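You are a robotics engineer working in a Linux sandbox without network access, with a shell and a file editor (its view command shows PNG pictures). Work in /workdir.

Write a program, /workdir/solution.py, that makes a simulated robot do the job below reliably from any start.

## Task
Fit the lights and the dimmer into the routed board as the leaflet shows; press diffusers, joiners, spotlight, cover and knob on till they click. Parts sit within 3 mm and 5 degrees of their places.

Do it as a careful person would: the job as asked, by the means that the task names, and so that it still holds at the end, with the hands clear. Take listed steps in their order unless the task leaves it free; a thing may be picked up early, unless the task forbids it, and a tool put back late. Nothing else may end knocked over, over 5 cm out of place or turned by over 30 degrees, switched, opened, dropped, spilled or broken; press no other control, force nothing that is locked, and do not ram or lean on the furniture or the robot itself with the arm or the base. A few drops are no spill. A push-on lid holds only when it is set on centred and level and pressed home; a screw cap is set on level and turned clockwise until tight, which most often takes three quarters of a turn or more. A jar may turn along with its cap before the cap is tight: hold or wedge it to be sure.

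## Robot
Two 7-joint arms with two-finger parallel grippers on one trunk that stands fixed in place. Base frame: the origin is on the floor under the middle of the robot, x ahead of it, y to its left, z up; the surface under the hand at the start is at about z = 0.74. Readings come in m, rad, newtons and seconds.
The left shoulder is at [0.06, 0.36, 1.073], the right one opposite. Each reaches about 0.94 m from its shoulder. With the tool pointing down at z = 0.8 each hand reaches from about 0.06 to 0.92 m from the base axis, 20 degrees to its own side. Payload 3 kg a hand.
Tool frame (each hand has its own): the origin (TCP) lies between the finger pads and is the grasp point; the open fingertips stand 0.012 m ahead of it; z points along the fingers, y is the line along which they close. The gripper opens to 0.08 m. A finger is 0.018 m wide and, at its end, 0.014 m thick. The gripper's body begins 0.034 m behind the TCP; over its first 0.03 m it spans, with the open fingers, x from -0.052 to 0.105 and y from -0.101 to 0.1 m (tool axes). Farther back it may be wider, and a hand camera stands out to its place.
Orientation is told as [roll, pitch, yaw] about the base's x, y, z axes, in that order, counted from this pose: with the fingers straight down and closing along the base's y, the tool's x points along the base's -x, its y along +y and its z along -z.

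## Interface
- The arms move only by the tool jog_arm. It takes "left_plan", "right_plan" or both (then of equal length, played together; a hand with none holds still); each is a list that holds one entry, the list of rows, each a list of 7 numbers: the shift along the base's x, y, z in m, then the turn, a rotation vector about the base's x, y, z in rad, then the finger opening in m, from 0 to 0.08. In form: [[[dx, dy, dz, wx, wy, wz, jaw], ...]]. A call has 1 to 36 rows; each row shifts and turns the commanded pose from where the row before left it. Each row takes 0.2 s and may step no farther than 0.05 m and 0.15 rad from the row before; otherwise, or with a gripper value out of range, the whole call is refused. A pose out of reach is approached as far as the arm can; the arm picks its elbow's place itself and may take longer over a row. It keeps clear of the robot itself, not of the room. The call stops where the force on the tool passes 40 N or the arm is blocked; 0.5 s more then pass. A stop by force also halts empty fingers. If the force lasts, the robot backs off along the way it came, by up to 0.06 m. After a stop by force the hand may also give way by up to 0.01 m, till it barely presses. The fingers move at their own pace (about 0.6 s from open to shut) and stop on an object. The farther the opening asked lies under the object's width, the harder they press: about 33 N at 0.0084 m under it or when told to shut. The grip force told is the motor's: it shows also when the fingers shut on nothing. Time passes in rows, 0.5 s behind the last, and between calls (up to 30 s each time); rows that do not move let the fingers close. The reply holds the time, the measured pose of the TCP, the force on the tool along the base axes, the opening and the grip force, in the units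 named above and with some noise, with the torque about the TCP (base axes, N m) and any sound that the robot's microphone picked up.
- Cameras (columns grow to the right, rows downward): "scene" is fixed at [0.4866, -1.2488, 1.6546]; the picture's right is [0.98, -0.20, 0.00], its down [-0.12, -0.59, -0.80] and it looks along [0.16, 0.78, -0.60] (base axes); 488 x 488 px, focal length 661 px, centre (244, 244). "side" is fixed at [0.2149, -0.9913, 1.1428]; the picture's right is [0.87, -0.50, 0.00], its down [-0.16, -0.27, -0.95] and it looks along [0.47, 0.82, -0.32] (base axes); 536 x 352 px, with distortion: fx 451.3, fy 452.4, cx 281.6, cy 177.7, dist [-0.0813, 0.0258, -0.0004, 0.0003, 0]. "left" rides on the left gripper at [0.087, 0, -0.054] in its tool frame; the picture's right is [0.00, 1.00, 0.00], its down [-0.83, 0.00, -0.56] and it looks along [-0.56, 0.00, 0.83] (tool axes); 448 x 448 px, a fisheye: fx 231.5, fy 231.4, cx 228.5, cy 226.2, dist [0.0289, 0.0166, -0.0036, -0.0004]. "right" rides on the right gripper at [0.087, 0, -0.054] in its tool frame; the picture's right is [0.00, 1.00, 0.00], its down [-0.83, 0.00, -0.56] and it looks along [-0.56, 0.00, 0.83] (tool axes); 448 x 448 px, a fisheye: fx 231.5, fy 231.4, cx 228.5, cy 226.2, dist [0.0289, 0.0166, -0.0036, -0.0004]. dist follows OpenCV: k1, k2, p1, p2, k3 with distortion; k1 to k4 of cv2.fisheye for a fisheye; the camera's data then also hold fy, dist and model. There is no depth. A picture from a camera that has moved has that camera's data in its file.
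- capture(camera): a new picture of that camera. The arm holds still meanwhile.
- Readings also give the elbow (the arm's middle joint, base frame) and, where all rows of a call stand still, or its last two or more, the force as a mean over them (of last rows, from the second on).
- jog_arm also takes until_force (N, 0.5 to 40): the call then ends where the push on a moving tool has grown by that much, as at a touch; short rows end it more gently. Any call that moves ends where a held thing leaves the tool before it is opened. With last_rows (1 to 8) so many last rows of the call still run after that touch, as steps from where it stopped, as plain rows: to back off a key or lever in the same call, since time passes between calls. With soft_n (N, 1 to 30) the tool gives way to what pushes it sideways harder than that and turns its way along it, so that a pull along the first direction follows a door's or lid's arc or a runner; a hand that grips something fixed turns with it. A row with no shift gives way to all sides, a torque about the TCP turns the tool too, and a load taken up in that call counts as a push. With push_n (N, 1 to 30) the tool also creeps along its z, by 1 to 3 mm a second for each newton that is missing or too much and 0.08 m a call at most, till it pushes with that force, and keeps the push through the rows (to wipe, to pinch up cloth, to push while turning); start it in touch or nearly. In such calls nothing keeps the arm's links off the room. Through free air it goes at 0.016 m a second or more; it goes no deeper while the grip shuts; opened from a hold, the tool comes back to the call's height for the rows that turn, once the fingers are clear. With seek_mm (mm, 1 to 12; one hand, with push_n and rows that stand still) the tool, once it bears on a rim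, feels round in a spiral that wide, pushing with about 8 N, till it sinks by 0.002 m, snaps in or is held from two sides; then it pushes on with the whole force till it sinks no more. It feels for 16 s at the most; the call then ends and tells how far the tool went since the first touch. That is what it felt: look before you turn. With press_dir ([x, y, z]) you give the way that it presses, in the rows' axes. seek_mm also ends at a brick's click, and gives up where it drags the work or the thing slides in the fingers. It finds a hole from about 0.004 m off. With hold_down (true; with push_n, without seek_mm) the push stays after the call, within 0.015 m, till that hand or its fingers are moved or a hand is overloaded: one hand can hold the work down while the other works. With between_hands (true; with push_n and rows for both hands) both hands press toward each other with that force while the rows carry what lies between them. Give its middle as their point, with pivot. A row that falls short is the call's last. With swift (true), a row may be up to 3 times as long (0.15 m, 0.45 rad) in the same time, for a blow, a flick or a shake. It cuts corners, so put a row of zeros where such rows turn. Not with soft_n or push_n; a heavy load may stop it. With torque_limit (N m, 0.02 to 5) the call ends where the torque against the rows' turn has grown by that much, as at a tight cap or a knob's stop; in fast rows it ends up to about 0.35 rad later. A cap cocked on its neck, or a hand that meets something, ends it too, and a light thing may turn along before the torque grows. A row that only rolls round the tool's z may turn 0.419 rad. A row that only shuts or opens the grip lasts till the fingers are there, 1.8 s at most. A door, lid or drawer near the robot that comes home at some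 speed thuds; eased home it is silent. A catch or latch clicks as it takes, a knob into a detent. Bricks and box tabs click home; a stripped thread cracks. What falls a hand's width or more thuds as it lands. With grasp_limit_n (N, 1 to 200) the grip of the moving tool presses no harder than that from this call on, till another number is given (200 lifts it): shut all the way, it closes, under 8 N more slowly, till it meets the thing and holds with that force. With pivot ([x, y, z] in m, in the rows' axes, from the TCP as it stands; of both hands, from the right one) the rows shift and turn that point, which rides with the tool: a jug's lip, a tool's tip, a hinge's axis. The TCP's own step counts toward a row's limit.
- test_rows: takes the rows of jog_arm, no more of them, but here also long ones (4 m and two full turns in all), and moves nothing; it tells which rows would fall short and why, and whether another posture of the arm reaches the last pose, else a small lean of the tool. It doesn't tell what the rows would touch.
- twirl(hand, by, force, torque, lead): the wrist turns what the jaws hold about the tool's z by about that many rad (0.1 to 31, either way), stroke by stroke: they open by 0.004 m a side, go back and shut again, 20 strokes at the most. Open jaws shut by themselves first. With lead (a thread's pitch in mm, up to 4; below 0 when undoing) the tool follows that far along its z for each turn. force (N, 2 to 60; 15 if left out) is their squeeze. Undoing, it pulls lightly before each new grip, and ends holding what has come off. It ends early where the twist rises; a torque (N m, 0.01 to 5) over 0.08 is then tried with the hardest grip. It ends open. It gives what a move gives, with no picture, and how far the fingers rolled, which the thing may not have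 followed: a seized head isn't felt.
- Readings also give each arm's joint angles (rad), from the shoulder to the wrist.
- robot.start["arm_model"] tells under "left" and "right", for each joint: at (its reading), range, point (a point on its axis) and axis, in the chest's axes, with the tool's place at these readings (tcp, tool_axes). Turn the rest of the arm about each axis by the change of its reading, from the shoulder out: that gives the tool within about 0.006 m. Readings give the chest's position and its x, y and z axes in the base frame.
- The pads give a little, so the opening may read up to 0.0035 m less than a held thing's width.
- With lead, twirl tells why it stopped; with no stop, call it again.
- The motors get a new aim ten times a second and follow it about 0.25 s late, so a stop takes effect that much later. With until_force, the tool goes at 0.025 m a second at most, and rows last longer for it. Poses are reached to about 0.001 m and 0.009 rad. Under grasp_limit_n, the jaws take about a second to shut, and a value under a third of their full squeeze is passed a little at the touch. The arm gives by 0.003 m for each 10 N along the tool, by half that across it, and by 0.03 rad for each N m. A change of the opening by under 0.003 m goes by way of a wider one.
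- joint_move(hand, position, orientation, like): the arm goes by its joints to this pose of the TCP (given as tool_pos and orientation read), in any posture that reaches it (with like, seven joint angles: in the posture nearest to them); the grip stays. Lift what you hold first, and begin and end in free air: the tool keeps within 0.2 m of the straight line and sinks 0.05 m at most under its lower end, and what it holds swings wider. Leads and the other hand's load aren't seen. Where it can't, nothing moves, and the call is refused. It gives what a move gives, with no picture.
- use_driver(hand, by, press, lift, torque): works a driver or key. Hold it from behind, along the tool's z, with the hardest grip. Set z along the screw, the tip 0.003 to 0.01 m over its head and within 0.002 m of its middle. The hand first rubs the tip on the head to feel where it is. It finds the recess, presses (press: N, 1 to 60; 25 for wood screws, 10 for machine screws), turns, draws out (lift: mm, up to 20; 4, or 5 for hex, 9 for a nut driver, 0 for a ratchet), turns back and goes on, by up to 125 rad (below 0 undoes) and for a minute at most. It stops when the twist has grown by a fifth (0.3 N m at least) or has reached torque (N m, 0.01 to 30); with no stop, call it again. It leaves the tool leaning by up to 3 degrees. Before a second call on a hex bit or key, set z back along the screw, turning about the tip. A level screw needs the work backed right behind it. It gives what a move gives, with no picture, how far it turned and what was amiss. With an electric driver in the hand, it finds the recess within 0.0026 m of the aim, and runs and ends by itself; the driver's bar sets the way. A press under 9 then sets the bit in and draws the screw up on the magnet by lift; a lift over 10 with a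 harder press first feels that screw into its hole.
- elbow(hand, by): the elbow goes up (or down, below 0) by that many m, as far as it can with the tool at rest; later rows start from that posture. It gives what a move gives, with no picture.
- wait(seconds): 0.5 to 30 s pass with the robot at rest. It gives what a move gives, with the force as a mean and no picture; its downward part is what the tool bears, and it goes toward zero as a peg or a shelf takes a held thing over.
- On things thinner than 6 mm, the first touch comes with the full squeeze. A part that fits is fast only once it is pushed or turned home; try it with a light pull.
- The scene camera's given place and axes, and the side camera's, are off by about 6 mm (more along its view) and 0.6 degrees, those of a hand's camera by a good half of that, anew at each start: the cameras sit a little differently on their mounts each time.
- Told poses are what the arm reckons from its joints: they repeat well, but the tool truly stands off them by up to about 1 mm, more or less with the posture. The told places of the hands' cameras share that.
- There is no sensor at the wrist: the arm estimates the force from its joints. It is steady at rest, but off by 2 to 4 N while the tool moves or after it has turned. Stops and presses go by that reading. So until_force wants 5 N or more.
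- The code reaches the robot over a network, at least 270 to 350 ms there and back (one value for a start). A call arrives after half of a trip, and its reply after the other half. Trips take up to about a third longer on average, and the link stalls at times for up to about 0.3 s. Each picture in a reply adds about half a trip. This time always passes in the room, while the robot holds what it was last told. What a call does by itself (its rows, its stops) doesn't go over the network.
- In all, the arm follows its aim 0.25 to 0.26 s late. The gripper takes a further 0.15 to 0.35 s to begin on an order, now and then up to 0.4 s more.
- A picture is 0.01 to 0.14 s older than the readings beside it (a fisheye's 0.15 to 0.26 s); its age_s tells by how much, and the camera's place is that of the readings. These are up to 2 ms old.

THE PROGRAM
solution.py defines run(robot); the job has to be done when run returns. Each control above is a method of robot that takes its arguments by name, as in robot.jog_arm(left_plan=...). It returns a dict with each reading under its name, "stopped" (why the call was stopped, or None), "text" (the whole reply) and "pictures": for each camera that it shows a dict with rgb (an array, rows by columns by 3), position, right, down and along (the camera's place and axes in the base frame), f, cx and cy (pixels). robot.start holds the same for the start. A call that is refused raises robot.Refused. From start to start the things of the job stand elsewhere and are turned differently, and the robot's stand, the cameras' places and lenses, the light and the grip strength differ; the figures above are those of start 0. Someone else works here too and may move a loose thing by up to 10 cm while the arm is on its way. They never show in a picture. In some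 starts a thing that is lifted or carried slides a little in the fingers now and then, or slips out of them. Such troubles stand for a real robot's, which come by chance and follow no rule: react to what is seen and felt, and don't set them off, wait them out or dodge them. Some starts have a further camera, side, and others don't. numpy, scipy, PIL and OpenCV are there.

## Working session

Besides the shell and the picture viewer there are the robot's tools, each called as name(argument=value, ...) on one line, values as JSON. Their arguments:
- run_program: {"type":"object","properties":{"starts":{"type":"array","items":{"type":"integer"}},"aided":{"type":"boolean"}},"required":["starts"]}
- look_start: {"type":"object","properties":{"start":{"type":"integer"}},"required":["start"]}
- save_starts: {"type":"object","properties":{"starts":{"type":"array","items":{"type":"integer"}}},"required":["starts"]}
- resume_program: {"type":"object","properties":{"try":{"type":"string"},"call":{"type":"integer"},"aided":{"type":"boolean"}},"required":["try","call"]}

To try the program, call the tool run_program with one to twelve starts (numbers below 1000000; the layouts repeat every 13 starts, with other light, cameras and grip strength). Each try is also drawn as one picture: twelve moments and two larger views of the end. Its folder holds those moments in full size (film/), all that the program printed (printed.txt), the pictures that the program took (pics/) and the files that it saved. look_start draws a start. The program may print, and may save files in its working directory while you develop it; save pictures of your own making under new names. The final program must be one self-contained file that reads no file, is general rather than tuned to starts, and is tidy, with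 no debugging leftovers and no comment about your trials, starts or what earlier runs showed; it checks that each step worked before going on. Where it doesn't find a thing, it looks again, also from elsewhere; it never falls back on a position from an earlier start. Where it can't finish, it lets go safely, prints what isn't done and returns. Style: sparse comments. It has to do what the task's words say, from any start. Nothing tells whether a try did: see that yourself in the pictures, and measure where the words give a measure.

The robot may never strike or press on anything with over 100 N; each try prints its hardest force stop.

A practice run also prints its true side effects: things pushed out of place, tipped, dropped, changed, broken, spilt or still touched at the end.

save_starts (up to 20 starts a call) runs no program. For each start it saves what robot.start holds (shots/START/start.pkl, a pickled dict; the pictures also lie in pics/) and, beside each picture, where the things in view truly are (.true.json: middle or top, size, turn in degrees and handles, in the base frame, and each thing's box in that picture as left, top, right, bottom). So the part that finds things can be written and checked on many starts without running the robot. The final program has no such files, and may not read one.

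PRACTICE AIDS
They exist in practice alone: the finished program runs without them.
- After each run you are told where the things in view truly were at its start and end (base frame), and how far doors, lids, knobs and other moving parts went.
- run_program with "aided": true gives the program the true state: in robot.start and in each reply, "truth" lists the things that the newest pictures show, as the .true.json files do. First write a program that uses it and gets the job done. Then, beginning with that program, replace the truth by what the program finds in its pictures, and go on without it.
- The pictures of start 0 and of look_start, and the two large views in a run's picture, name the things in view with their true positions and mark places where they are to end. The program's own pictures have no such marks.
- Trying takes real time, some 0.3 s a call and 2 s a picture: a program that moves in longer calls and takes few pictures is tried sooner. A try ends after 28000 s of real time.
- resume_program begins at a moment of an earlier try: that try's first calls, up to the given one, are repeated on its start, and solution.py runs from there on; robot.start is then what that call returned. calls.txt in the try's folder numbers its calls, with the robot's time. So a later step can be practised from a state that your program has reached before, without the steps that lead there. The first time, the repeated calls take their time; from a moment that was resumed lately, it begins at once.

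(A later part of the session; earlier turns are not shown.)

```bash
cd /workdir && cat src/b_vision.py; sed -n 315,325p src/f_job.py
```

```text
# ---------------------------------------------------------------- pictures

def finger_boxes(gap):
    """Corner points of the pads and finger links in the tool frame."""
    half = gap / 2 / MM
    pad = corners((-9, 9), (half, half + 13.5), (-7, 12))
    link = np.r_[corners((-9, 9), (half + 5, half + 13.5), (-7,)), corners((-11, 11), (half + 6, half + 26), (-34, -22))]
    return [box * [MM, side * MM, MM] for side in (-1, 1) for box in (pad, link)]


def camera_frame(picture):
    axes = np.array([picture["right"], picture["down"], picture["along"]], float).T
    return frame(picture["position"], turn(rotvec(axes)))


class Mount:
    """Where a hand camera sits on its tool: as told, and as calibrated."""

    def __init__(self, told):
        self.told, self.true, self.slack = told, told, 14


class View:
    def __init__(self, picture, mount, tool, gap):
        self.rgb = np.asarray(picture["rgb"], np.float32)[:, :, :3]
        self.light = (self.rgb / 255) ** 2.2
        self.focal = np.array([picture["f"], picture.get("fy", picture["f"])])
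        self.centre = np.array([picture["cx"], picture["cy"]]) - 0.5
        self.dist = np.asarray(picture["dist"], float)
        self.mount, self.tool, self.gap = mount, tool, gap
        self.masks = {}

    @property
    def camera(self):
        return self.tool @ self.mount.true

    def project(self, points):
        camera = self.camera
        q = (points - camera[:3, 3]) @ camera[:3, :3]
        radius = np.hypot(q[..., 0], q[..., 1]) + 1e-12
        angle = np.arctan2(radius, q[..., 2])
        square, k = np.minimum(angle, 1.4) ** 2, self.dist
        bent = angle * (1 + square * (k[0] + square * (k[1] + square * (k[2] + square * k[3]))))
        return q[..., :2] * (bent / radius)[..., None] * self.focal + self.centre

    def sample(self, image, pixels):
        pixels = pixels.astype(np.float32)
        return cv2.remap(image, pixels[..., 0], pixels[..., 1], cv2.INTER_LINEAR)

    def blot(self, mask, points, margin):
        """Blanks the picture of a convex body. Straight edges bend in a fisheye, so long bodies go by slices."""
        first, second = np.triu_indices(len(points), 1) if len(points) <= 24 else ([0], [0])
        share = np.linspace(0, 1, 13)[:, None, None]
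        dense = np.r_[points, (points[first] * share + points[second] * (1 - share)).reshape(-1, 3)]
        along = dense[:, np.ptp(dense, axis=0).argmax()]
        cuts = np.linspace(along.min(), along.max(), 2 + int(np.ptp(along) / 0.06))
        pixels = self.project(dense).clip(-2000, 2000).round().astype(np.int32)
        for low, high in zip(cuts, cuts[1:]):
            outline = cv2.convexHull(pixels[(along > low - 0.012) & (along < high + 0.012)])
            cv2.fillConvexPoly(mask, outline, 0)
            cv2.polylines(mask, [outline], True, 0, 2 * margin + 1)

    @property
    def open(self):
        """Mask of the pixels that the hand itself doesn't cover."""
        slack = self.mount.slack
        if slack not in self.masks:
            mask = self.masks[slack] = np.zeros(self.rgb.shape[:2], np.uint8)
            cv2.circle(mask, tuple(self.centre.astype(int).tolist()), int(self.focal[0] * 1.13), 1, -1)
            mask[:3], mask[:, :3], mask[:, -3:] = 0, 0, 0
            lip = self.project(apply(self.tool, corners((0.017,), np.linspace(-0.11, 0.11, 15), (-0.032,))))
            below = np.r_[lip, [[2000, lip[-1, 1]], [2000, 2000], [-2000, 2000], [-2000, lip[0, 1]]]]
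            cv2.fillPoly(mask, [(below - [0, slack]).astype(np.int32)], 0)
            for box in finger_boxes(self.gap):
                self.blot(mask, apply(self.tool, box), slack)
        return self.masks[slack]

    def without(self, bodies):
        """The same view with these bodies blanked."""
        view = copy.copy(self)
        view.masks = {self.mount.slack: self.open.copy()}
        for points in bodies:
            self.blot(view.open, points, 3)
        return view


# ---------------------------------------------------------------- fitting a shape to its edges

STEP = 0.5


@dataclass
class Fit:
    pose: np.ndarray
    support: float = 0.0
    seen: float = 0.0
    evidence: float = 0.0


def edge_profiles(view, shape, pose, axes, reach):
    """For each edge sample in sight: the contrast along its normal, its Jacobian and its weight."""
    rows = shape.edges(apply(inv(pose), view.camera[:3, 3]))
    points = apply(pose, rows[:, :3])
    pixels = view.project(points)
    keep = view.sample(view.open, pixels[None])[0] > 0
    total = rows[:, 12].sum()
    rows, points, pixels = rows[keep], points[keep], pixels[keep]
    offsets = np.arange(-reach - 1, reach + 1.01, STEP)
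    if not len(rows):
        return np.zeros((0, len(offsets) - 4)), np.zeros((0, 6)), np.zeros(0), total
    slopes = np.stack([view.project(points + 1e-5 * axis) - pixels for axis in axes[:3, :3].T], 1) / 1e-5
    to_axes = pose[:3, :3].T @ axes[:3, :3]
    tangent = unit(np.einsum("ni,nij->nj", rows[:, 3:6] @ to_axes, slopes))
    normal = tangent[:, ::-1] * [-1, 1]
    normal *= np.where(np.einsum("ni,nij,nj->n", rows[:, 6:9] @ to_axes, slopes, normal) < 0, -1, 1)[:, None]
    line = pixels[:, None] + offsets[:, None] * normal[:, None]
    colour = sum(view.sample(view.light, line + side * tangent[:, None]) for side in (-1, 0, 1)) / 3
    colour *= 116 / (colour.mean((1, 2), keepdims=True) + 0.004) ** 0.55
    fall = (colour[:, :-4] + colour[:, 1:-3] - colour[:, 3:-1] - colour[:, 4:]) / 3
    tint = rows[:, None, 9:12]
    contrast = np.where(tint.any(2), (fall * tint).sum(2).clip(0), norm(fall, axis=2))
    contrast *= view.sample(view.open, line[:, 2:-2]) > 0
    push = np.einsum("nij,nj->ni", slopes, normal)
    return contrast, np.c_[push, np.cross(apply(inv(axes), points), push)], rows[:, 12], total


def best_offset(contrast, jacobian, weight, state, spread):
    """Random search for the small motion that puts most samples on strong edges."""
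    strength = cv2.GaussianBlur(np.pad(contrast / (contrast + 18), ((0, 0), (1, 1))), (5, 1), 1.2)
    middle, rows = strength.shape[1] // 2, np.arange(len(weight))
    trials = np.r_[np.zeros((1, 6)), RANDOM.normal(size=(1200, 6)) * spread]
    for shrink in (0.35, 0.12, 0.05, 0):
        columns = (trials @ jacobian.T / STEP + middle).round().astype(int).clip(0, 2 * middle)
        score = strength[rows, columns] @ weight / weight.sum() - 0.002 * (((state + trials) / spread) ** 2).sum(1)
        best = trials[np.argsort(-score)[:16]]
        along_axes = best[0] + np.vstack([np.diag(spread) * size for size in np.linspace(-2, 2, 30)])
        trials = np.r_[best, along_axes, np.repeat(best, 25, 0) + RANDOM.normal(size=(400, 6)) * spread * shrink]
    return best[0]


def nearest_peaks(contrast, within):
    offsets = (np.arange(contrast.shape[1]) - contrast.shape[1] // 2) * STEP
    peaks = np.zeros_like(contrast)
    inner = contrast[:, 1:-1]
    peaks[:, 1:-1] = inner * ((inner >= contrast[:, :-2]) & (inner > contrast[:, 2:]))
    column = (peaks * np.exp(-0.5 * (offsets / within) ** 2)).argmax(1).clip(1, len(offsets) - 2)
    rows = np.arange(len(column))
    before, top, after = (contrast[rows, column + k] for k in (-1, 0, 1))
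    fine = ((before - after) / np.minimum(before - 2 * top + after, -1e-6) / 2).clip(-1, 1)
    return offsets[column] + fine * STEP, peaks[rows, column]


def fit_shape(shape, pose, views, spread, axes=None, search=(12, 6)):
    """Moves the pose until the shape's edges lie on the pictures'. spread: prior per axis, in mm and degrees."""
    spread = np.multiply(spread, [MM] * 3 + [DEG] * 3)
    axes = frame(apply(pose, shape.middle), (pose if axes is None else axes)[:3, :3])
    local, state = inv(axes) @ pose, np.zeros(6)
    for stage, reach in enumerate([*search, 3, 3, 3]):
        moved = axes @ frame(state[:3], turn(state[3:]))
        parts = [edge_profiles(view, shape, moved @ local, moved, reach) for view in views]
        contrast, jacobian, weight = (np.concatenate([p[k] for p in parts]) for k in range(3))
        if len(weight) < 10:
            return Fit(pose)
        if stage < len(search):
            state = state + best_offset(contrast, jacobian, weight, state, spread)
            continue
        offset, peak = nearest_peaks(contrast, 1.5)
        trust, change = weight * peak ** 2 / (peak ** 2 + 6 ** 2), np.zeros(6)
        for width in (1.2, 0.8, 0.5, 0.5):
            robust = trust / (1 + ((offset - jacobian @ change) / width) ** 2)
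            information = (jacobian.T * robust) @ jacobian + np.diag(spread ** -2.0)
            change = np.linalg.solve(information, jacobian.T @ (robust * offset) - state / spread ** 2)
        state = state + change
    agree = trust * np.exp(-0.5 * ((offset - jacobian @ change) / 0.8) ** 2)
    return Fit(axes @ frame(state[:3], turn(state[3:])) @ local, agree.sum() / weight.sum(),
               max(p[2].sum() / p[3] for p in parts), (agree - 0.35 * weight).sum())


def calibrate(mount, views, board):
    """Finds the camera's true place on the tool, and the board, from views of the board."""
    marks = corners((-0.12, 0.12), (-0.07, 0.07), (BOARD.height,))
    for spread, search in (((7, 7, 5, 0.6, 0.6, 1.5), (20, 8)), ((1.5, 1.5, 1.5, 0.5, 0.5, 0.5), (4,))):
        fits = [(v, fit_shape(BOARD, board, [v], spread, search=search)) for v in views]
        sights = [(v.tool, apply(inv(v.camera) @ f.pose, marks)) for v, f in fits if f.support > 0.5 and f.seen > 0.3]
        if len(sights) < 3:
            return None

        def unpack(x):
            return (mount.told @ frame(x[:3] * MM, turn(x[3:6] * DEG)),
                    flat(board[0, 3] + x[6] * MM, board[1, 3] + x[7] * MM, TABLE + x[8] * MM, yaw_of(board) + x[9] * DEG))

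        def residuals(x):
            camera, pose = unpack(x)
            misses = [(apply(tool @ camera, seen) - apply(pose, marks)).ravel() / (0.6 * MM) for tool, seen in sights]
            return np.concatenate(misses + [x[:3] / 5, x[3:6] / 0.5, [x[8] / 0.3]])

        mount.true, board = unpack(least_squares(residuals, np.zeros(10), loss="soft_l1").x)
        mount.slack = 3
    return board
    # fitting

    def line_up(self, arm, part, hold):
        """Brings the held part just over its seat; gives the hold and the tool pose at which it is home."""
        for _ in range(4):
            view = arm.look()
            seen = self.in_hand(part, hold, view)
            hold = hold if seen is None else seen
            board = self.board_in(view.without([apply(view.tool @ hold, solid.hull) for solid in part.shape.solids]))
            if seen is None or board is None:
                return hold, None
```

```bash
cd /workdir && cat src/c_find.py
```

```text
# ---------------------------------------------------------------- finding things on the table

class Grid:
    """A top-down raster: rows run along x, columns along y."""

    def __init__(self, low, high, cell):
        self.low, self.cell = np.array(low, float), cell
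        self.size = tuple(np.ceil((np.array(high) - low) / cell).astype(int))

    def points(self):
        return np.stack(np.indices(self.size), -1) * self.cell + self.low

    def index(self, points):
        index = ((points[..., :2] - self.low) / self.cell).round().astype(int)
        return index[..., 0].clip(0, self.size[0] - 1), index[..., 1].clip(0, self.size[1] - 1)

    def footprint(self, points, margin=0.0):
        mask = np.zeros(self.size, np.uint8)
        outline = cv2.convexHull(((points[:, 1::-1] - self.low[::-1]) / self.cell * 16).round().astype(np.int32))
        cv2.fillConvexPoly(mask, outline, 1, shift=4)
        if margin:
            cv2.polylines(mask, [outline], True, 1, max(1, round(2 * margin / self.cell)), shift=4)
        return mask > 0


def ramp(value, start, end):
    return np.clip((value - start) / (end - start), 0, 1)


def pocket_outline(size, at):
    return Prism(size, 23, 24).hull + [at[0] * MM, at[1] * MM, 0]


def from_above(view, points):
    """The picture resampled at the given points, and how well each of them is seen."""
    pixels = view.project(points)
    ray = view.camera[:3, 3] - points
    distance = norm(ray, axis=-1)
    quality = (ray[..., 2].clip(0) / distance) ** 3 / np.maximum(distance, 0.2) ** 2 * 0.04
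    smooth = cv2.GaussianBlur(view.rgb, (0, 0), 0.7)
    return view.sample(smooth, pixels) + 4, quality * (view.sample(view.open, pixels) > 0)


def table_colour(colour, weight):
    """The commonest near-neutral colour."""
    samples = np.log(colour[weight > 0.05][::7])
    if len(samples) < 50:
        return np.full(3, 140.0)
    hue = samples - samples.mean(1, keepdims=True)
    for width, centre in ((0.16, np.zeros(3)), (0.08, None), (0.05, None)):
        centre = np.median(hue[near], 0) if centre is None else centre
        near = norm(hue - centre, axis=1) < max(width, np.percentile(norm(hue - centre, axis=1), 5))
    return np.exp(np.median(samples[near], 0))


def colour_maps(views, grid, board=None):
    """How white, black, green, gold, red, wooden and bare each cell looks, merged over the views."""
    on_board = pockets = np.zeros(grid.size, bool)
    if board is not None:
        on_board = grid.footprint(apply(board, BOARD.hull))
        pockets = np.any([grid.footprint(apply(board, pocket_outline(*p)), 0.003) for p in POCKETS], 0)
    height = TABLE + np.where(on_board, 0.036, 0.017 if board is not None else BOARD.height)
    points, total, maps = np.dstack([grid.points(), height]), 1e-9, {}
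    for view in views:
        colour, weight = from_above(view, points)
        if board is not None:
            beside, off_top = (from_above(view.without([apply(board, body)]), points)[1] > 0
                               for body in (BOARD.hull, pocket_outline((330, 210), (0, 0))))
            weight = weight * np.where(on_board, ~off_top, beside)
        colour = np.log(colour / table_colour(colour, weight * ~on_board))
        ground = np.zeros_like(colour)
        for region in (on_board, ~on_board):
            known = region & ~pockets & (weight > 0)
            if known.sum() > 50:
                filled = np.where(known[..., None], colour, np.median(colour[known], 0))
                coded = (filled * 60 + 160).clip(0, 255).astype(np.uint8)
                ground[region] = (cv2.medianBlur(coded, int(0.055 / grid.cell) * 2 + 1)[region] - 160.0) / 60
        (r, g, b), lift, hue = colour.transpose(2, 0, 1), colour - ground, np.ptp(colour, axis=2)
        scores = {
            "white": np.where(on_board, ramp(hue, 0.26, 0.16) * ramp(lift[..., 2], -0.4, -0.2),
                              ramp(hue, 0.42, 0.25) * ramp(lift[..., 0], 0.08, 0.26)),
            "black": ramp(hue + 0.2 * pockets, 0.6, 0.35) * ramp(lift.mean(2), -0.22, -0.5),
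            "green": ramp(g - np.maximum(r, b), 0.08, 0.22),
            "gold": ramp(g - b - 0.25 * on_board, 0.12, 0.35) * ramp(r - g, 0.5, 0.35) * ramp(r - g, -0.05, 0.05),
            "red": ramp(r - np.maximum(g, b), 0.55, 0.8),
            "wood": ramp(g - b, 0.08, 0.18) * ramp(r - g, 0.24, 0.16) * ramp(r, -0.1, 0.1),
            "bare": ramp(hue, 0.16, 0.09) * ramp(abs(lift.mean(2) + 0.1), 0.42, 0.26),
        }
        total = total + weight
        for name, score in scores.items():
            maps[name] = maps.get(name, 0) + score * weight
    maps = {name: (score / (total + 0.004)).astype(np.float32) for name, score in maps.items()}
    return maps | {"seen": total, "open": np.ones(grid.size, np.float32)}


def stencil(shape, yaw, cell):
    """Matched filter: the footprint counts for, a band round it against."""
    half = int(np.hypot(shape.length, shape.width) / 2 / cell) + 7
    x, y = np.abs(((np.stack(np.indices((2 * half + 1,) * 2), -1) - half) * cell @ flat(0, 0, 0, yaw)[:2, :2])
                  .transpose(2, 0, 1))
    if shape.round:
        past = [np.hypot(x, y) - shape.width / 2]
        outside = past[0]
    else:
        past = [x - shape.length / 2, y - shape.width / 2]
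        outside = np.maximum(*past)
    inside = ramp(outside, cell / 2, -cell / 2)
    bands = [(outside < 0.01) & (own > 0.003) & (other < 0 if own is not other else True)
             for own, other in zip(past, past[::-1])]
    return (inside / inside.sum() - sum(band / band.sum() for band in bands) * 0.7).astype(np.float32)


def board_stencil(yaw, cell):
    grid = Grid((-0.22, -0.22), (0.22 + cell / 2,) * 2, cell)
    pose = flat(0, 0, 0, yaw)
    holes = np.any([grid.footprint(apply(pose, pocket_outline(*p))) for p in POCKETS], 0)
    wood = grid.footprint(apply(pose, BOARD.hull))
    band = grid.footprint(apply(pose, BOARD.hull), 0.015) & ~wood
    wood &= ~holes
    return (wood / wood.sum() - 0.6 * holes / holes.sum() - 0.4 * band / band.sum()).astype(np.float32)


def matches(score, grid, stencils, count, least, size=(0.04, 0.04)):
    """The best places and headings for a set of (yaw, stencil) in a score map, each with room of that size."""
    best, heading = np.full(grid.size, -1, np.float32), np.zeros(grid.size)
    for yaw, kernel in stencils:
        response = cv2.filter2D(score, -1, kernel, borderType=cv2.BORDER_CONSTANT)
        heading[response > best] = yaw
        best = np.maximum(best, response)
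    found = []
    while len(found) < count and best.max() > least:
        row, column = np.unravel_index(best.argmax(), grid.size)
        found.append((best[row, column], *(grid.low + np.array([row, column]) * grid.cell), heading[row, column]))
        taken = apply(flat(*found[-1][1:3], 0, found[-1][3]), corners((-0.5, 0.5), (-0.5, 0.5), (0,)) * [*size, 0])
        best[grid.footprint(taken)] = -1
    return found


def guess_board(views):
    grid = Grid((0.4, -0.6), (1.2, 0.6), 0.005)
    stencils = [(yaw, board_stencil(yaw, grid.cell)) for yaw in np.arange(0, 360, 4) * DEG]
    return [flat(x, y, TABLE, yaw) for _, x, y, yaw in matches(colour_maps(views, grid)["wood"], grid, stencils, 1, 0.25)]


def find_board(views):
    fits = [fit_shape(BOARD, guess, [view], (7, 7, 4, 0.5, 0.5, 2), search=(20, 10))
            for guess in guess_board(views) for view in views]
    fit = max(fits, key=lambda fit: fit.support * fit.seen, default=Fit(None))
    return levelled(fit.pose, TABLE) if fit.support > 0.5 else None


def find_leaflet(maps, grid, board):
    """The foot of the leaflet, which stands behind the board; its x axis points to the back."""
    paper = np.clip(maps["white"] + maps["wood"], 0, 1) * ~grid.footprint(apply(board, BOARD.hull), 0.004)
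    offsets = (np.stack(np.indices((241, 241)), -1) - 120) * grid.cell
    stencils = []
    for yaw in np.arange(-40, 41, 2) * DEG:
        back, side = (offsets @ flat(0, 0, 0, yaw)[:2, :2]).transpose(2, 0, 1)
        sheet, front = (abs(side) < 0.21) & (abs(back - 0.01) < 0.01), (abs(side) < 0.21) & (abs(back + 0.01) < 0.01)
        stencils.append((yaw, (sheet / sheet.sum() - front / front.sum()).astype(np.float32)))
    for _, x, y, yaw in matches(paper.astype(np.float32), grid, stencils, 8, 0.35):
        if x > board[0, 3] + 0.08:
            return flat(x - 0.008, y, TABLE, yaw)
    return None


@dataclass(eq=False)
class Part:
    """seat: place on the board. depth: how far it sinks into what guides it. tip: height of the fingertips on it.
    let_go: height over its seat at which it is released. base: the part that it goes on.
    pose: None while it is lost; last: where it was then."""
    name: str
    shape: Shape
    colours: tuple
    seat: np.ndarray
    depth: float
    tip: float
    let_go: float = 0.0
    base: object = None
    pose: object = None
    last: object = None
    seated: bool = False
    pushed: bool = False
    moves: int = 0
    searches: int = 0

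    @property
    def clicks(self):
        return not self.let_go

    @property
    def hull(self):
        return apply(self.pose, self.shape.hull)

    @property
    def centre(self):
        return apply(self.pose, self.shape.middle)

    def forget(self):
        self.last, self.pose, self.seated, self.searches = self.centre, None, False, 0


def make_parts():
    """All parts in the leaflet's order."""
    def seat(place, z):
        return flat(place[0] * MM, place[1] * MM, z * MM, place[2] * DEG)

    bars = [Part(f"{size} light bar", light_bar(length), ("white",), seat(CHANNELS[size], 14), 0.01, 0.0065, 0.005)
            for size, length in LENGTHS.items()]
    diffusers = [Part(f"{size} diffuser", diffuser(length), ("white",), seat(CHANNELS[size], 25), 0.005, 0.0065, base=bar)
                 for (size, length), bar in zip(LENGTHS.items(), bars)]
    joiners = [Part("joiner", JOINER, ("black", "gold"), seat(place, 14), 0.01, 0.0115) for place in JOINER_PLACES]
    spotlight = Part("spotlight", SPOTLIGHT, ("white",), seat(SPOT_PLACE, 14), 0.01, 0.0115)
    module = Part("dimmer module", MODULE, ("green",), seat(DIMMER_PLACE, 14), 0.01, 0.008, 0.0035)
    cover = Part("dimmer cover", COVER, ("black",), seat(DIMMER_PLACE, 24), 0.01, 0.003, base=module)
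    knob = Part("dimmer knob", KNOB, ("gold",), seat(DIMMER_PLACE, 40), 0.012, 0.003, base=module)
    return bars + diffusers + joiners + [spotlight, module, cover, knob]


def best_views(views, hull, count):
    def merit(view):
        ray = view.camera[:3, 3] - hull.mean(0)
        inside = view.sample(view.open, view.project(hull)[None]).mean()
        return inside ** 3 * unit(ray)[2] ** 2 / max(norm(ray), 0.15) ** 2

    ranked = sorted(((merit(v), k) for k, v in enumerate(views)), reverse=True)
    return [views[k] for score, k in ranked[:count] if score > 0.25 * ranked[0][0]]


def led_contrast(shape, pose, views):
    """How much yellower a strip is at the places of a light bar's LEDs than between them."""
    x = led_places(shape.length / MM)
    points = apply(pose, np.stack([np.c_[x + shift, 0 * x, 0 * x + 12] for shift in (0, -6.25, 6.25)]) * MM)
    best = 0.0
    for view in views:
        pixels = view.project(points)
        colour, seen = np.log(view.sample(view.rgb, pixels) + 10), view.sample(view.open, pixels).all(0)
        yellow = colour[..., 0] - colour[..., 2]
        if seen.sum() >= 2:
            best = max(best, np.median((yellow[0] - yellow[1:].max(0))[seen]))
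    return best


def likeness(part, pose, views):
    """Tells upright light bars from diffusers, which have the same outline."""
    if not part.shape.slim or not upright(pose):
        return 1.0
    lit = ramp(led_contrast(part.shape, pose, views), 0.01, 0.05)
    return 1 - 0.7 * (lit if part.clicks else 1 - lit)


def right_hue(part, pose, views):
    """Whether the pictures have the part's own hue where it would be."""
    inner = apply(pose, 0.4 * part.shape.middle + 0.6 * part.shape.skin)
    samples = [np.log(colour / table_colour(view.rgb + 4, view.open))[weight > 0]
               for view in views for colour, weight in [from_above(view, inner[None])]]
    r, g, b = np.median(np.vstack(samples), 0)
    hues = {"green": g - max(r, b) > 0.1, "gold": g - b > max(0.33, r - g + 0.2)}
    return hues.get(part.colours[0], np.ptp([r, g, b]) < 0.27)


def rest_height(board, point):
    """Height of what lies under a point: the board or the table."""
    inside = (abs(apply(inv(board), point)[:2]) < [BOARD.length / 2, BOARD.width / 2]).all()
    return TABLE + BOARD.height * inside


def upright(pose):
    return tilt_of(pose) < 1.5 * DEG


def standing(shape, doubt):
    """Prior spread for a part at rest, with its place known to about doubt mm."""
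    return doubt, doubt, 0.4, 0.1, 0.1, 0.06 * doubt / shape.length


def blobs(part, maps, grid):
    """Places that have the part's colour and about its outline, as (match, x, y, yaw)."""
    shape = part.shape
    yaws = np.arange(0, shape.period, 0.007 / shape.length) if shape.period else [0.0]
    score = np.clip(sum(maps[name] for name in part.colours), 0, 1) * maps["open"]
    return matches(score, grid, [(yaw, stencil(shape, yaw, grid.cell)) for yaw in yaws], 8, 0.1,
                   (1.6 * shape.length, 1.6 * shape.width))


def sightings(part, views, maps, grid, board):
    """Places where the part seems to stand upright, as (quality, pose)."""
    for match, x, y, yaw in blobs(part, maps, grid):
        pose = flat(x, y, rest_height(board, (x, y, 0)), yaw)
        near = best_views(views, apply(pose, part.shape.hull), 2)
        fit = fit_shape(part.shape, pose, near, standing(part.shape, 3)) if near else Fit(pose)
        if fit.seen > 0.4:
            yield fit.support * min(1, 0.4 + match) * likeness(part, fit.pose, near), fit.pose


def lying(shape, place, views, levels):
    """The best fit of a part that lies near a place in any way; levels: the heights of the ground there."""
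    def best_fit(starts, spread):
        fits = [fit_shape(shape, start, views, spread, place, (16, 8, 4)) for start in starts]
        return max(fits, key=lambda fit: fit.evidence)

    def turned(pose, vector):
        middle = frame(apply(pose, shape.middle), place[:3, :3])
        return middle @ frame(rotation=turn(vector)) @ inv(middle) @ pose

    sway, level_fits = np.minimum([12, 0.9 / shape.length, 0.5 / shape.length], 12), []
    for rest in shape.rests():
        period = shape.period if abs(rest[2, 2]) > 0.99 else 2 * np.pi
        for yaws in np.array_split(np.arange(0, period - 0.01, np.pi if shape.slim else 30 * DEG) if period else [0], 2):
            starts = [levelled(place, level) @ flat(0, 0, 0, yaw) @ rest for level in levels for yaw in yaws]
            level_fits += [best_fit(starts, (4 + 4 * shape.slim, 4, 0.3, 0.1, 0.1, sway[2]))] if starts else []
    best = max(level_fits, key=lambda fit: fit.evidence)
    if len(levels) == 1:
        return best
    tips = np.r_[np.diag(sway)[:2], -np.diag(sway)[:2], [[0, 0, 0]]] * 1.7 * DEG
    leaning = best_fit([turned(fit.pose, tip) for fit in level_fits for tip in tips], np.r_[4, 3, 4, sway])
    return leaning if leaning.evidence > 1.2 * best.evidence + 5 else best


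def disc(radius, grid):
    return cv2.getStructuringElement(cv2.MORPH_ELLIPSE, (2 * round(radius / grid.cell) + 1,) * 2)


def table_top(maps, grid, board):
    """The cells that belong to the table, with what lies on it."""
    known = (maps["bare"] > 0.5) | grid.footprint(apply(board, BOARD.hull), 0.01)
    known = cv2.morphologyEx(known.astype(np.uint8), cv2.MORPH_OPEN, disc(0.008, grid))
    known = cv2.morphologyEx(known, cv2.MORPH_CLOSE, disc(0.06, grid))
    labels = cv2.connectedComponents(cv2.morphologyEx(known, cv2.MORPH_OPEN, disc(0.03, grid)))[1]
    return labels == labels[grid.index(board[:3, 3])]


def find_parts(parts, views, maps, grid, board):
    """Gives a pose to each of the parts that is seen; large ones first, so that they explain their cells."""
    for part in sorted(parts, key=lambda p: (-p.shape.length, p.clicks)):
        quality, pose = max(sightings(part, views, maps, grid, board), key=lambda s: s[0], default=(0, None))
        print(part.name, round(quality, 2), end="; ")  # DEV
        if quality > 0.36:
            part.pose = pose
            maps["open"][grid.footprint(part.hull, 0.004)] = 0
```

```bash
cd /workdir && sed -n 300,336p src/d_plan.py; sed -n 262,272p src/f_job.py; cat show.py; grep -n "" runs/020_start39/log.txt | sed -n 1,140p | cut -c1-190
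```

```text
    cost = 0.3 * strain ** 2 + 30 * (strain - 0.9).clip(0) + 30 * (lowest + rise - TABLE - 0.06).clip(0) * (rise > 0) + abs(pulls)
    if load is not None:
        cost += 0.5 * ~terrain.table[MAP.index(tools[..., :3, 3] - [0.04, 0, 0])]
    jump = abs(pulls[:, None] - pulls) / 0.01
    jump = np.where(jump < 2.5, 0.03 * jump ** 2, np.inf)
    total, back = np.where(pulls == 0, 0, np.inf), []
    for row in cost[1:]:
        back.append((total + jump).argmin(1))
        total = (total + jump).min(1) + row
    picks = [4]
    for previous in back[::-1]:
        picks.insert(0, previous[picks[0]])
    steps = np.arange(len(shares))
    path, needed = tools[steps, picks], needed[steps, picks]
    ridge = np.minimum(np.maximum.accumulate(needed), np.maximum.accumulate(needed[::-1])[::-1])
    path[:, 2, 3] = np.maximum(line[:, 2, 3], maximum_filter1d(ridge, 9))
    return [path[0], *path[:-1:2], path[-1], path[-1], goal]


# ---------------------------------------------------------------- the state of the table, and what to do next

SEARCHES = 3
RIMS = [(flat(0, -0.0815, 0), 0.057), (flat(0, 0.0949, 0, np.pi), 0.0302),
        (flat(0.1524, 0, 0, np.pi / 2), 0.0352), (flat(-0.1524, 0.012, 0, -np.pi / 2), 0.0352)]


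class Scene:
    def __init__(self, reaches):
        self.reaches, self.parts, self.board = reaches, make_parts(), None
        self.fixed = np.full(MAP.size, TABLE, np.float32)
        self.table = np.ones(MAP.size, bool)

    def add_leaflet(self, foot):
        back, side = ((MAP.points() - foot[:2, 3]) @ foot[:2, :2]).transpose(2, 0, 1)
        sheet = (abs(side) < 0.215) & (back > -0.004)
        self.fixed[sheet] = TABLE + np.minimum(0.004 + (back[sheet] + 0.004) * 2.2, 0.28)

        """Carries the part to a free place and lowers it till it touches; True if it was seen to be upright."""
        if not self.travel(arm, shifted(place @ inv(hold), UP * 0.012), None, part, hold):
            place = levelled(arm.tool @ hold, rest_height(self.scene.board, arm.tool[:3, 3]))
        seen = self.in_hand(part, hold, arm.look())
        hold = hold if seen is None else seen
        tool = shifted(arm.tool, UP * (rest_height(self.scene.board, place[:3, 3]) + 0.0005
                                       - apply(arm.tool @ hold, part.shape.hull)[:, 2].min()))
        arm.follow([shifted(tool, UP * 0.006), tool], speed=0.025, until_force=8)
        pose = arm.tool @ hold
        part.pose = levelled(pose, rest_height(self.scene.board, pose[:3, 3]))
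        self.release(arm, gap)
import sys,glob,re
for f in sorted(glob.glob(f'/workdir/runs/{sys.argv[1]}*/log.txt')):
    print('#####',f)
    for l in open(f):
        l=l.rstrip()
        q=re.search(r' q (\d\.\d+)',l)
        if any(k in l for k in ('==','LOST','lies','lying','fell','fitted','Error','stopped in','sink 0.0022','sink None','dragged','pushed','meeting','survey')) or q and float(q.group(1))<0.5 or (m:=re.search(r'same (\d\.\d+).*slid (\d\.\d+)',l)) and (float(m.group(2))>float(m.group(1))+.05 or float(m.group(2))<.5):
            l=re.sub(r"; the c.*\] \[",' [',l)
            if len(sys.argv)>2 and '== fit' in l: l=l[:40]
            print(l[:175])
1:long light bar 0.77; long diffuser 0.9; medium light bar 0.78; medium diffuser 0.93; short light bar 0.79; short diffuser 0.89; spotlight 0.84; dimmer cover 0.71; dimmer module 0.74; joine
2:  65.5 survey []
3:board [ 0.78 -0.09] to [ 0.68 -0.09]
4:  65.5 == set down short diffuser R c4.5 lean 20 (0.606 0.046 h-173)>(0.634 -0.308 h175) strain 0.00 0.00
5:  81.6   v12 confirm short diffuser q 0.94 seen 1.00 at [0.6057, 0.0463, 0.7397] yaw 7.1 truth d [-0.3  0.3 -0. ] tilt 0/0
6:  86.7   v13 gripped short diffuser q 0.83 seen 0.64 at [0.606, 0.0468, 0.7397] yaw 7.2 truth d [-0.   0.8  0. ] tilt 0/0
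7:  92.6   v14 hand same 0.81 [-0.   0.   0.  -0.   0.1  0. ] slid 0.81 [-0.2 -0.  -0.2 -0.   0.3  0. ] truth d [ 0.3 -0.4 -0.2] tilt 0/0
8:  96.8   v15 confirm short diffuser q 0.94 seen 1.00 at [0.6339, -0.3075, 0.74] yaw -5.5 truth d [-0.1  0.5  0.3] tilt 0/0
9:  96.8 == pull board R c0.0 lean 10 (0.689 -0.081 h-95)>(0.589 -0.081 h-95) strain 0.00 0.00
10: 102.3   v16 board board q 0.91 seen 0.49 at [0.7829, -0.09, 0.7402] yaw 84.5 truth d [-0.1 -0.   0.2] tilt 0/0
11:rim gap 0.0304 0.0302
12: 110.2     pulled off [ 0.2  0.6  0.3  0.6 -0.1 -0.1] Fz 1.0 [3. 0. 1.] gap 0.0304
13: 112.4   v17 board board q 0.93 seen 0.51 at [0.685, -0.0895, 0.74] yaw 84.5 truth d [-0.1 -0.5 -0. ] tilt 0/0
14: 112.4 == fit long light bar L c2.4 lean 20 (0.760 0.119 h-1)>(0.615 -0.083 h84) strain 0.00 0.00
15: 125.4   v18 confirm long light bar q 0.81 seen 0.91 at [0.7592, 0.1187, 0.7397] yaw 178.6 truth d [ 0.2 -0.3 -0.3] tilt 0/0
16: 130.6   v19 gripped long light bar q 0.77 seen 0.62 at [0.7588, 0.1181, 0.7397] yaw 178.5 truth d [-0.1  0.1 -0.3] tilt 0/0
17: 135.6   v20 hand same 0.67 [-0.  -0.  -0.1  0.  -0.  -0. ] slid 0.67 [-0.  -0.  -0.1 -0.  -0.1 -0. ] truth d [ 0.7  0.4 -0.3] tilt 0/0
18: 135.6   v20 board board q 0.92 seen 0.31 at [0.6855, -0.0893, 0.7403] yaw 84.4 truth d [ 0.5 -0.3  0.3] tilt 0/0
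19: 137.6     over off [-0.3  0.3 17.7  0.2  0.2  0. ] Fz 0.0 [ 0.6 -0.2  0.6] gap 0.0175
20: 138.9     over off [ 0.7 -0.9 15.2  0.1 -0.2  0. ] Fz 0.0 [-0.5 -0.9 -0.2] gap 0.0175
21: 140.2     over off [-0.3  0.6 11.8  0.1 -0.2  0. ] Fz 0.0 [ 0.6  1.  -2.3] gap 0.0175
22: 142.0     sink 0.0012 off [-0.1 -0.2  0.1 -0.4 -0.1  0. ] Fz 0.7 [ 0.   0.9 -1.6] gap 0.0175
23: 149.8     sink 0.0012 off [ 0.1 -0.2  2.5 -0.1 -0.1 -0.1] Fz 3.3 [-0.4  0.2  3.8] gap 0.0000
24: 153.4   v21 board board q 0.95 seen 0.47 at [0.6857, -0.089, 0.7401] yaw 84.4 truth d [0.6 0.  0.1] tilt 0/0
25: 153.4   seat long light bar q 0.72 [-0.3 -0.2 -0.3  0.   0.  -0.2] truth d [ 0.1  0.5 -0.2] tilt 0/0
26: 153.4 == fit medium light bar L c2.1 lean 10 (0.736 0.270 h-147)>(0.698 0.035 h174) strain 0.00 0.00
27: 159.6   v22 confirm medium light bar q 0.81 seen 1.00 at [0.7364, 0.2703, 0.7396] yaw 32.4 truth d [ 0.4  0.3 -0.4] tilt 0/0
28: 159.6   v22 confirm long diffuser q 0.89 seen 1.00 at [0.7199, 0.1896, 0.7401] yaw 172.3 truth d [-0.1  0.6  0.4] tilt 0/0
29: 164.5   v23 gripped medium light bar q 0.67 seen 0.80 at [0.7363, 0.2709, 0.7395] yaw 32.4 truth d [ 0.4  0.9 -0.5] tilt 0/0
30: 169.4   v24 hand same 0.66 [-0.4 -0.   0.  -0.   0.4 -0. ] slid 0.69 [-1.2  0.  -0.8 -0.   1.5  0. ] truth d [ 0.1 -0.  -0.8] tilt 0/0
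31: 169.4   v24 board board q 0.90 seen 0.25 at [0.6851, -0.0888, 0.7396] yaw 84.4 truth d [ 0.1  0.2 -0.4] tilt 0/0
32: 171.3     over off [-0.3  0.4 18.4 -0.4  0.   0.1] Fz 0.0 [-2.2 -1.9 -1.3] gap 0.0175
33: 172.6     over off [ 0.4 -0.2 14.6  0.1 -0.1  0.2] Fz 0.0 [ 0.7 -0.5 -0.8] gap 0.0175
34: 173.8     over off [-0.4  0.3 12.6  0.1 -0.1 -0.5] Fz 0.0 [0.9 0.9 1. ] gap 0.0175
35: 175.7     sink 0.0012 off [-0.4 -0.2  0.2 -0.2  0.4 -0. ] Fz 1.3 [4.2 0.7 2.3] gap 0.0175
36: 183.5     sink 0.0012 off [-0.8  0.6  2.5 -0.1  0.6  0. ] Fz 4.8 [-0.8  0.6  4.6] gap 0.0000
37: 187.1   v25 board board q 0.94 seen 0.39 at [0.6854, -0.0891, 0.7398] yaw 84.4 truth d [ 0.3 -0.1 -0.2] tilt 0/0
38: 187.1   seat medium light bar q 0.71 [ 0.1 -0.1 -0.1  0.  -0.  -0.1] truth d [ 0.3  0.4 -0.4] tilt 0/0
39: 187.1 == fit short light bar L c2.7 lean 20 (0.615 0.294 h25)>(0.655 -0.212 h-6) strain 0.53 0.62
40: 193.9   v26 confirm short light bar q 0.84 seen 1.00 at [0.6148, 0.2934, 0.7399] yaw 25.1 truth d [-0.2  0.4 -0.1] tilt 0/0
41: 199.1   v27 gripped short light bar q 0.70 seen 0.72 at [0.6147, 0.2934, 0.7399] yaw 25.1 truth d [-0.3 -0.6 -0.1] tilt 0/0
42: 206.3   v28 hand same 0.67 [ 0.  -0.  -0.1  0.  -0.  -0. ] slid 0.69 [-0.4 -0.  -0.8  0.   0.3 -0. ] truth d [-0.5  0.2  0.6] tilt 0/1
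43: 206.3   v28 board board q 0.89 seen 0.32 at [0.6852, -0.0894, 0.74] yaw 84.5 truth d [ 0.2 -0.3  0. ] tilt 0/0
44: 208.1     over off [-0.  -0.2 17.7 -0.2  0.1  0.1] Fz 0.0 [ 0.  -0.3 -1. ] gap 0.0173
45: 209.5     over off [-0.3 -0.2 14.7  0.3  0.   0.1] Fz 0.0 [-1.  -0.2 -0.9] gap 0.0173
46: 210.9     over off [ 0.1 -0.1 11.8 -0.2  0.1  0.1] Fz 0.0 [-0.1 -0.8 -0.7] gap 0.0173
47: 212.6     sink 0.0012 off [ 0.1  0.2  0.6  0.2  0.  -0.4] Fz -0.1 [-0.8 -1.1 -0.8] gap 0.0173
48: 220.4     sink 0.0012 off [-0.1  0.1  2.6 -0.3  0.1 -0. ] Fz 1.4 [-0.2 -0.2  4. ] gap 0.0000
49: 226.8   v29 confirm short diffuser q 0.79 seen 1.00 at [0.6343, -0.3075, 0.74] yaw -5.7 truth d [0.3 0.5 0.3] tilt 0/0
50: 226.8      blob short light bar [0.656, -0.212] sup 0.78 ev 33 True
51: 226.8      blob short light bar [0.67, -0.23] sup 0.44 ev 5 True
52: 226.8      blob short light bar [0.626, -0.226] sup 0.39 ev 2 True
53: 226.8      blob short light bar [0.642, -0.232] sup 0.28 ev -1 False
54: 226.8      blob short light bar [0.66, -0.138] sup 0.46 ev 8 False
55: 226.8      blob short light bar [0.676, -0.194] sup 0.43 ev 1 True
56: 226.8      blob short light bar [0.676, -0.15] sup 0.27 ev -2 False
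57: 226.8      blob short light bar [0.666, -0.454] sup 0.03 ev -5 False
58: 246.9   v30 lying short light bar sup 0.78 ev 148 at [0.656, -0.212, 0.762] levels [0.754, 0.764, 0.754] truth d [-0.3  0.2 -0.4] tilt 0/0
59: 252.1   v34 board board q 0.95 seen 0.61 at [0.6853, -0.0895, 0.7401] yaw 84.5 truth d [ 0.2 -0.5  0.1] tilt 0/0
60: 252.1 == stand up short light bar R c4.0 lean 0 (0.656 -0.212 h-5)>- strain 0.00 0.00
61: 265.9   v35 confirm short light bar q 0.74 seen 1.00 at [0.6556, -0.2116, 0.7536] yaw 174.5 truth d [-0.4  0.4 -0.4] tilt 0/0
62: 270.7   v36 gripped short light bar q 0.61 seen 0.58 at [0.6554, -0.212, 0.7535] yaw 174.4 truth d [-0.6 -0.  -0.5] tilt 0/0
63: 276.0   v37 hand same 0.71 [-0.   0.  -0.2 -0.  -0.1  0. ] slid 0.71 [-0.8  0.  -0.8  0.   0.2  0. ] truth d [-0.3  0.6  0. ] tilt 0/0
64: 284.0   v38 confirm joiner q 0.75 seen 1.00 at [0.8667, -0.3074, 0.7403] yaw -0.0 truth d [-0.3  0.6  0.3] tilt 0/0
65: 284.0   v38 confirm joiner q 0.81 seen 1.00 at [0.8151, -0.4136, 0.74] yaw -0.0 truth d [ 0.1 -0.6 -0. ] tilt 0/0
66: 284.0   v38 confirm spotlight q 0.91 seen 1.00 at [0.7251, -0.3497, 0.7398] yaw 0.0 truth d [-0.9  0.3 -0.2] tilt 0/0
67: 284.0      blob short light bar [0.802, -0.332] sup 0.81 ev 35 True
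68: 284.0      blob short light bar [0.784, -0.362] sup 0.17 ev -3 False
69: 284.0      blob short light bar [0.82, -0.304] sup 0.31 ev -1 False
70: 284.0      blob short light bar [0.788, -0.3] sup 0.24 ev -2 False
71: 284.0      blob short light bar [0.816, -0.364] sup 0.24 ev -2 False
72: 310.6   v39 lying short light bar sup 0.77 ev 151 at [0.803, -0.332, 0.748] levels [0.74] truth d [ 0.1  0.1 -0.3] tilt 0/0
73: 310.6 == fit short light bar R c2.3 lean 20 (0.803 -0.332 h84)>(0.655 -0.212 h174) strain 0.00 0.00
74: 318.8   v43 confirm short light bar q 0.75 seen 1.00 at [0.8033, -0.3323, 0.7395] yaw 84.2 truth d [ 0.3 -0.3 -0.5] tilt 0/0
75: 318.8   v43 confirm joiner q 0.73 seen 0.41 at [0.8154, -0.4137, 0.74] yaw -0.0 truth d [ 0.4 -0.7  0. ] tilt 0/0
76: 323.6   v44 gripped short light bar q 0.56 seen 0.70 at [0.8043, -0.3323, 0.7396] yaw 84.2 truth d [ 0.3 -0.4 -0.4] tilt 0/0
77: 328.8   v45 hand same 0.69 [-0.2 -0.1  0.   0.   0.1  0. ] slid 0.70 [-0.8 -0.1 -0.6  0.   1.1  0. ] truth d [ 0.6 -0.1 -0.3] tilt 0/0
78: 328.8   v45 board board q 0.90 seen 0.22 at [0.6857, -0.089, 0.7403] yaw 84.5 truth d [ 0.6 -0.1  0.3] tilt 0/0
79: 330.7     over off [ 0.2  0.2 18.5 -0.1  0.  -0.1] Fz 0.0 [ 0.2  1.9 -0.1] gap 0.0173
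80: 332.0     over off [-0.7  0.1 13.9 -0.1  0.  -0.1] Fz 0.0 [ 0.5 -0.4  1.6] gap 0.0173
81: 333.3     over off [ 0.2 -0.4 12.6 -0.1  0.  -0.1] Fz 0.0 [ 1.1  0.3 -1.4] gap 0.0173
82: 335.2     sink 0.0012 off [ 0.1 -0.2 -0.4 -0.1  0.  -0.1] Fz -0.1 [ 0.9  0.5 -1.5] gap 0.0173
83: 342.9     sink 0.0012 off [-0.5 -0.1  2.5  0.4 -0.   0. ] Fz 1.5 [-1.9  0.4  4.2] gap 0.0000
84: 349.2   v46 confirm short diffuser q 0.92 seen 1.00 at [0.6342, -0.3076, 0.74] yaw -5.7 truth d [0.2 0.4 0.3] tilt 0/0
85: 349.2      blob short light bar [0.656, -0.212] sup 0.84 ev 38 True
86: 349.2      blob short light bar [0.628, -0.192] sup 0.50 ev 4 False
87: 349.2      blob short light bar [0.624, -0.226] sup 0.41 ev 4 True
88: 349.2      blob short light bar [0.686, -0.23] sup 0.39 ev 2 False
89: 349.2      blob short light bar [0.692, -0.198] sup 0.45 ev 5 False
90: 349.2      blob short light bar [0.678, -0.188] sup 0.52 ev 11 False
91: 349.2      blob short light bar [0.666, -0.338] sup 0.08 ev -6 False
92: 377.2   v47 lying short light bar sup 0.70 ev 129 at [0.655, -0.212, 0.762] levels [0.754, 0.764, 0.754] truth d [ 0.1  0.2 -0.3] tilt 0/0
93: 382.4   v51 board board q 0.95 seen 0.61 at [0.6854, -0.0891, 0.7403] yaw 84.6 truth d [ 0.4 -0.1  0.3] tilt 0/0
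94: 382.4 == stand up short light bar R c4.0 lean 0 (0.655 -0.212 h-6)>- strain 0.00 0.00
95: 386.7   v52 confirm short light bar q 0.72 seen 1.00 at [0.6549, -0.2117, 0.7536] yaw 174.2 truth d [-0.1  0.3 -0.4] tilt 0/0
96: 391.8   v53 gripped short light bar q 0.62 seen 0.58 at [0.6546, -0.212, 0.7536] yaw 174.1 truth d [-0.4 -0.  -0.4] tilt 0/0
97: 397.1   v54 hand same 0.67 [-0.1 -0.  -0.1 -0.  -0.  -0. ] slid 0.69 [-0.6 -0.  -1.3  0.  -0.7  0. ] truth d [-0.   0.9 -0.6] tilt 0/0
98: 404.9   v55 confirm joiner q 0.74 seen 1.00 at [0.8666, -0.3076, 0.7403] yaw -0.0 truth d [-0.4  0.4  0.3] tilt 0/0
99: 404.9   v55 confirm joiner q 0.81 seen 1.00 at [0.8149, -0.4138, 0.74] yaw -0.0 truth d [-0.1 -0.8 -0. ] tilt 0/0
100: 404.9   v55 confirm spotlight q 0.91 seen 1.00 at [0.7249, -0.3497, 0.7398] yaw -0.0 truth d [-1.1  0.3 -0.2] tilt 0/0
101: 404.9      blob short light bar [0.802, -0.332] sup 0.80 ev 35 True
102: 404.9      blob short light bar [0.784, -0.362] sup 0.21 ev -2 False
103: 404.9      blob short light bar [0.82, -0.304] sup 0.35 ev -0 False
104: 404.9      blob short light bar [0.788, -0.298] sup 0.33 ev -0 False
105: 404.9      blob short light bar [0.816, -0.364] sup 0.24 ev -2 False
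106: 404.9      blob short light bar [0.778, -0.31] sup 0.32 ev -0 False
107: 431.8   v56 lying short light bar sup 0.75 ev 146 at [0.802, -0.331, 0.748] levels [0.74] truth d [-0.7  0.5 -0.3] tilt 0/0
108: 431.8 == fit short light bar R c2.4 lean 10 (0.802 -0.331 h-95)>(0.656 -0.212 h-5) strain 0.00 0.00
109: 435.8   v60 confirm short light bar q 0.81 seen 1.00 at [0.8024, -0.3313, 0.7395] yaw 84.5 truth d [-0.6  0.7 -0.5] tilt 0/0
110: 435.8   v60 confirm joiner q 0.81 seen 1.00 at [0.8151, -0.4132, 0.7401] yaw -0.0 truth d [ 0.1 -0.2  0.1] tilt 0/0
111: 440.8   v61 gripped short light bar q 0.74 seen 0.69 at [0.8022, -0.331, 0.7396] yaw 84.4 truth d [ 0.2  1.  -0.4] tilt 0/0
112: 445.9   v62 hand same 0.70 [-0.1  0.   0.  -0.   0.1 -0. ] slid 0.70 [-0.4  0.  -0.2 -0.   0.4 -0. ] truth d [-0.5  0.3 -0.4] tilt 0/0
113: 445.9   v62 board board q 0.89 seen 0.31 at [0.685, -0.0894, 0.74] yaw 84.5 truth d [ 0.  -0.4 -0. ] tilt 0/0
114: 447.9     over off [ 0.1 -0.  18.8 -0.2 -0.2  0.3] Fz 0.0 [-0.2  2.6 -0.7] gap 0.0175
115: 449.1     over off [ 0.2  0.2 14.2 -0.1 -0.2 -0.1] Fz 0.0 [-0.8 -1.  -0.9] gap 0.0175
116: 450.4     over off [ 0.5 -0.1 12.   0.5  0.2 -0.2] Fz 0.0 [1.2 0.6 1.3] gap 0.0175
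117: 452.4     sink 0.0012 off [-1.   0.4 -0.  -0.2 -0.2 -0.1] Fz 0.5 [-0.5  0.2  1.8] gap 0.0175
118: 460.2     sink 0.0012 off [-0.2  0.4  2.4 -0.2  0.  -0. ] Fz 5.4 [-2.4  0.1  5.6] gap 0.0000
119: 463.7   v63 board board q 0.93 seen 0.41 at [0.685, -0.0896, 0.7402] yaw 84.5 truth d [-0.  -0.6  0.2] tilt 0/0
120: 463.7   seat short light bar q 0.72 [-0.1 -0.5 -0.1  0.   0.  -0.1] truth d [-0.7  0.2  0. ] tilt 0/0
121: 463.7 == fit long diffuser L c2.2 lean 20 (0.720 0.190 h172)>(0.615 -0.083 h84) strain 0.08 0.00
122: 476.6   v64 confirm long diffuser q 0.96 seen 0.81 at [0.72, 0.1895, 0.74] yaw 172.2 truth d [-0.   0.5  0.3] tilt 0/0
123: 481.4   v65 gripped long diffuser q 0.94 seen 0.54 at [0.7203, 0.1896, 0.74] yaw 172.2 truth d [0.3 0.6 0.3] tilt 0/0
124: 486.8   v66 hand same 0.92 [-0.   0.  -0.1 -0.   0.1  0. ] slid 0.92 [ 0.1  0.  -0.5 -0.  -0.2 -0. ] truth d [ 0.2 -0.5  0.5] tilt 0/0
125: 486.8   v66 board board q 0.92 seen 0.22 at [0.6852, -0.0894, 0.7402] yaw 84.4 truth d [ 0.2 -0.4  0.2] tilt 0/0
126: 488.7     over off [ 0.6  0.2 12.7 -0.1  0.1 -0.3] Fz 0.0 [-0.2 -2.6 -0.2] gap 0.0170
127: 490.0     over off [-0.3 -0.6  9.4  0.1 -0.   0.3] Fz 0.0 [-0.7  1.   0.9] gap 0.0170
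128: 491.4     over off [-0.4 -0.1  7.6  0.  -0.  -0.3] Fz 0.0 [-0.3  0.  -0.4] gap 0.0170
129: 493.3     sink 0.0012 off [0.4 0.  0.1 0.  0.1 0.2] Fz -1.4 [-1.1  0.1 -1.8] gap 0.0170
130: 494.8    [left]  ['heard: snap'] [0.616, -0.083, 0.786] F [-2.1 -0.4  1.9]
131: 494.8     press off [ 0.1 -0.5  0.1  0.   0.1  0.2] Fz 2.3 [-2.1 -0.4  1.9] gap 0.0170
132: 497.8 == fit medium diffuser L c3.1 lean 30 (0.904 0.300 h33)>(0.697 0.035 h-6) strain 0.78 0.41
133: 504.1   v67 confirm medium diffuser q 0.95 seen 1.00 at [0.904, 0.3, 0.7399] yaw 32.5 truth d [ 0.  -0.   0.2] tilt 0/0
134: 509.1   v68 gripped medium diffuser q 0.85 seen 0.46 at [0.9043, 0.2997, 0.7399] yaw 32.5 truth d [ 0.3 -0.2  0.2] tilt 0/0
135: 514.7   v69 hand same 0.74 [-0.   0.  -0.1 -0.   0.1 -0. ] slid 0.88 [-0.1  0.  -2.4 -0.   0.5  0.1] truth d [-0.  -0.4  2.9] tilt 0/0
136: 514.7   v69 board board q 0.94 seen 0.23 at [0.6847, -0.0892, 0.74] yaw 84.4 truth d [-0.3 -0.2 -0. ] tilt 0/0
137: 516.7     over off [ 0.4  0.5 13.4 -0.1  0.2 -0.1] Fz 0.0 [-0.7 -0.3 -0.3] gap 0.0168
138: 518.1     over off [-0.6  0.3 10.1 -0.1  0.2  0.3] Fz 0.0 [-1.8 -0.1  1.5] gap 0.0168
139: 519.5     over off [ 0.4 -0.1  7.3  0.3 -0.5 -0.1] Fz 0.0 [ 0.6  0.1 -1.7] gap 0.0168
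140: 521.4     sink 0.0012 off [-0.4 -0.1  0.3 -0.1  0.1 -0.2] Fz 2.7 [0. 1. 1.] gap 0.0168
```

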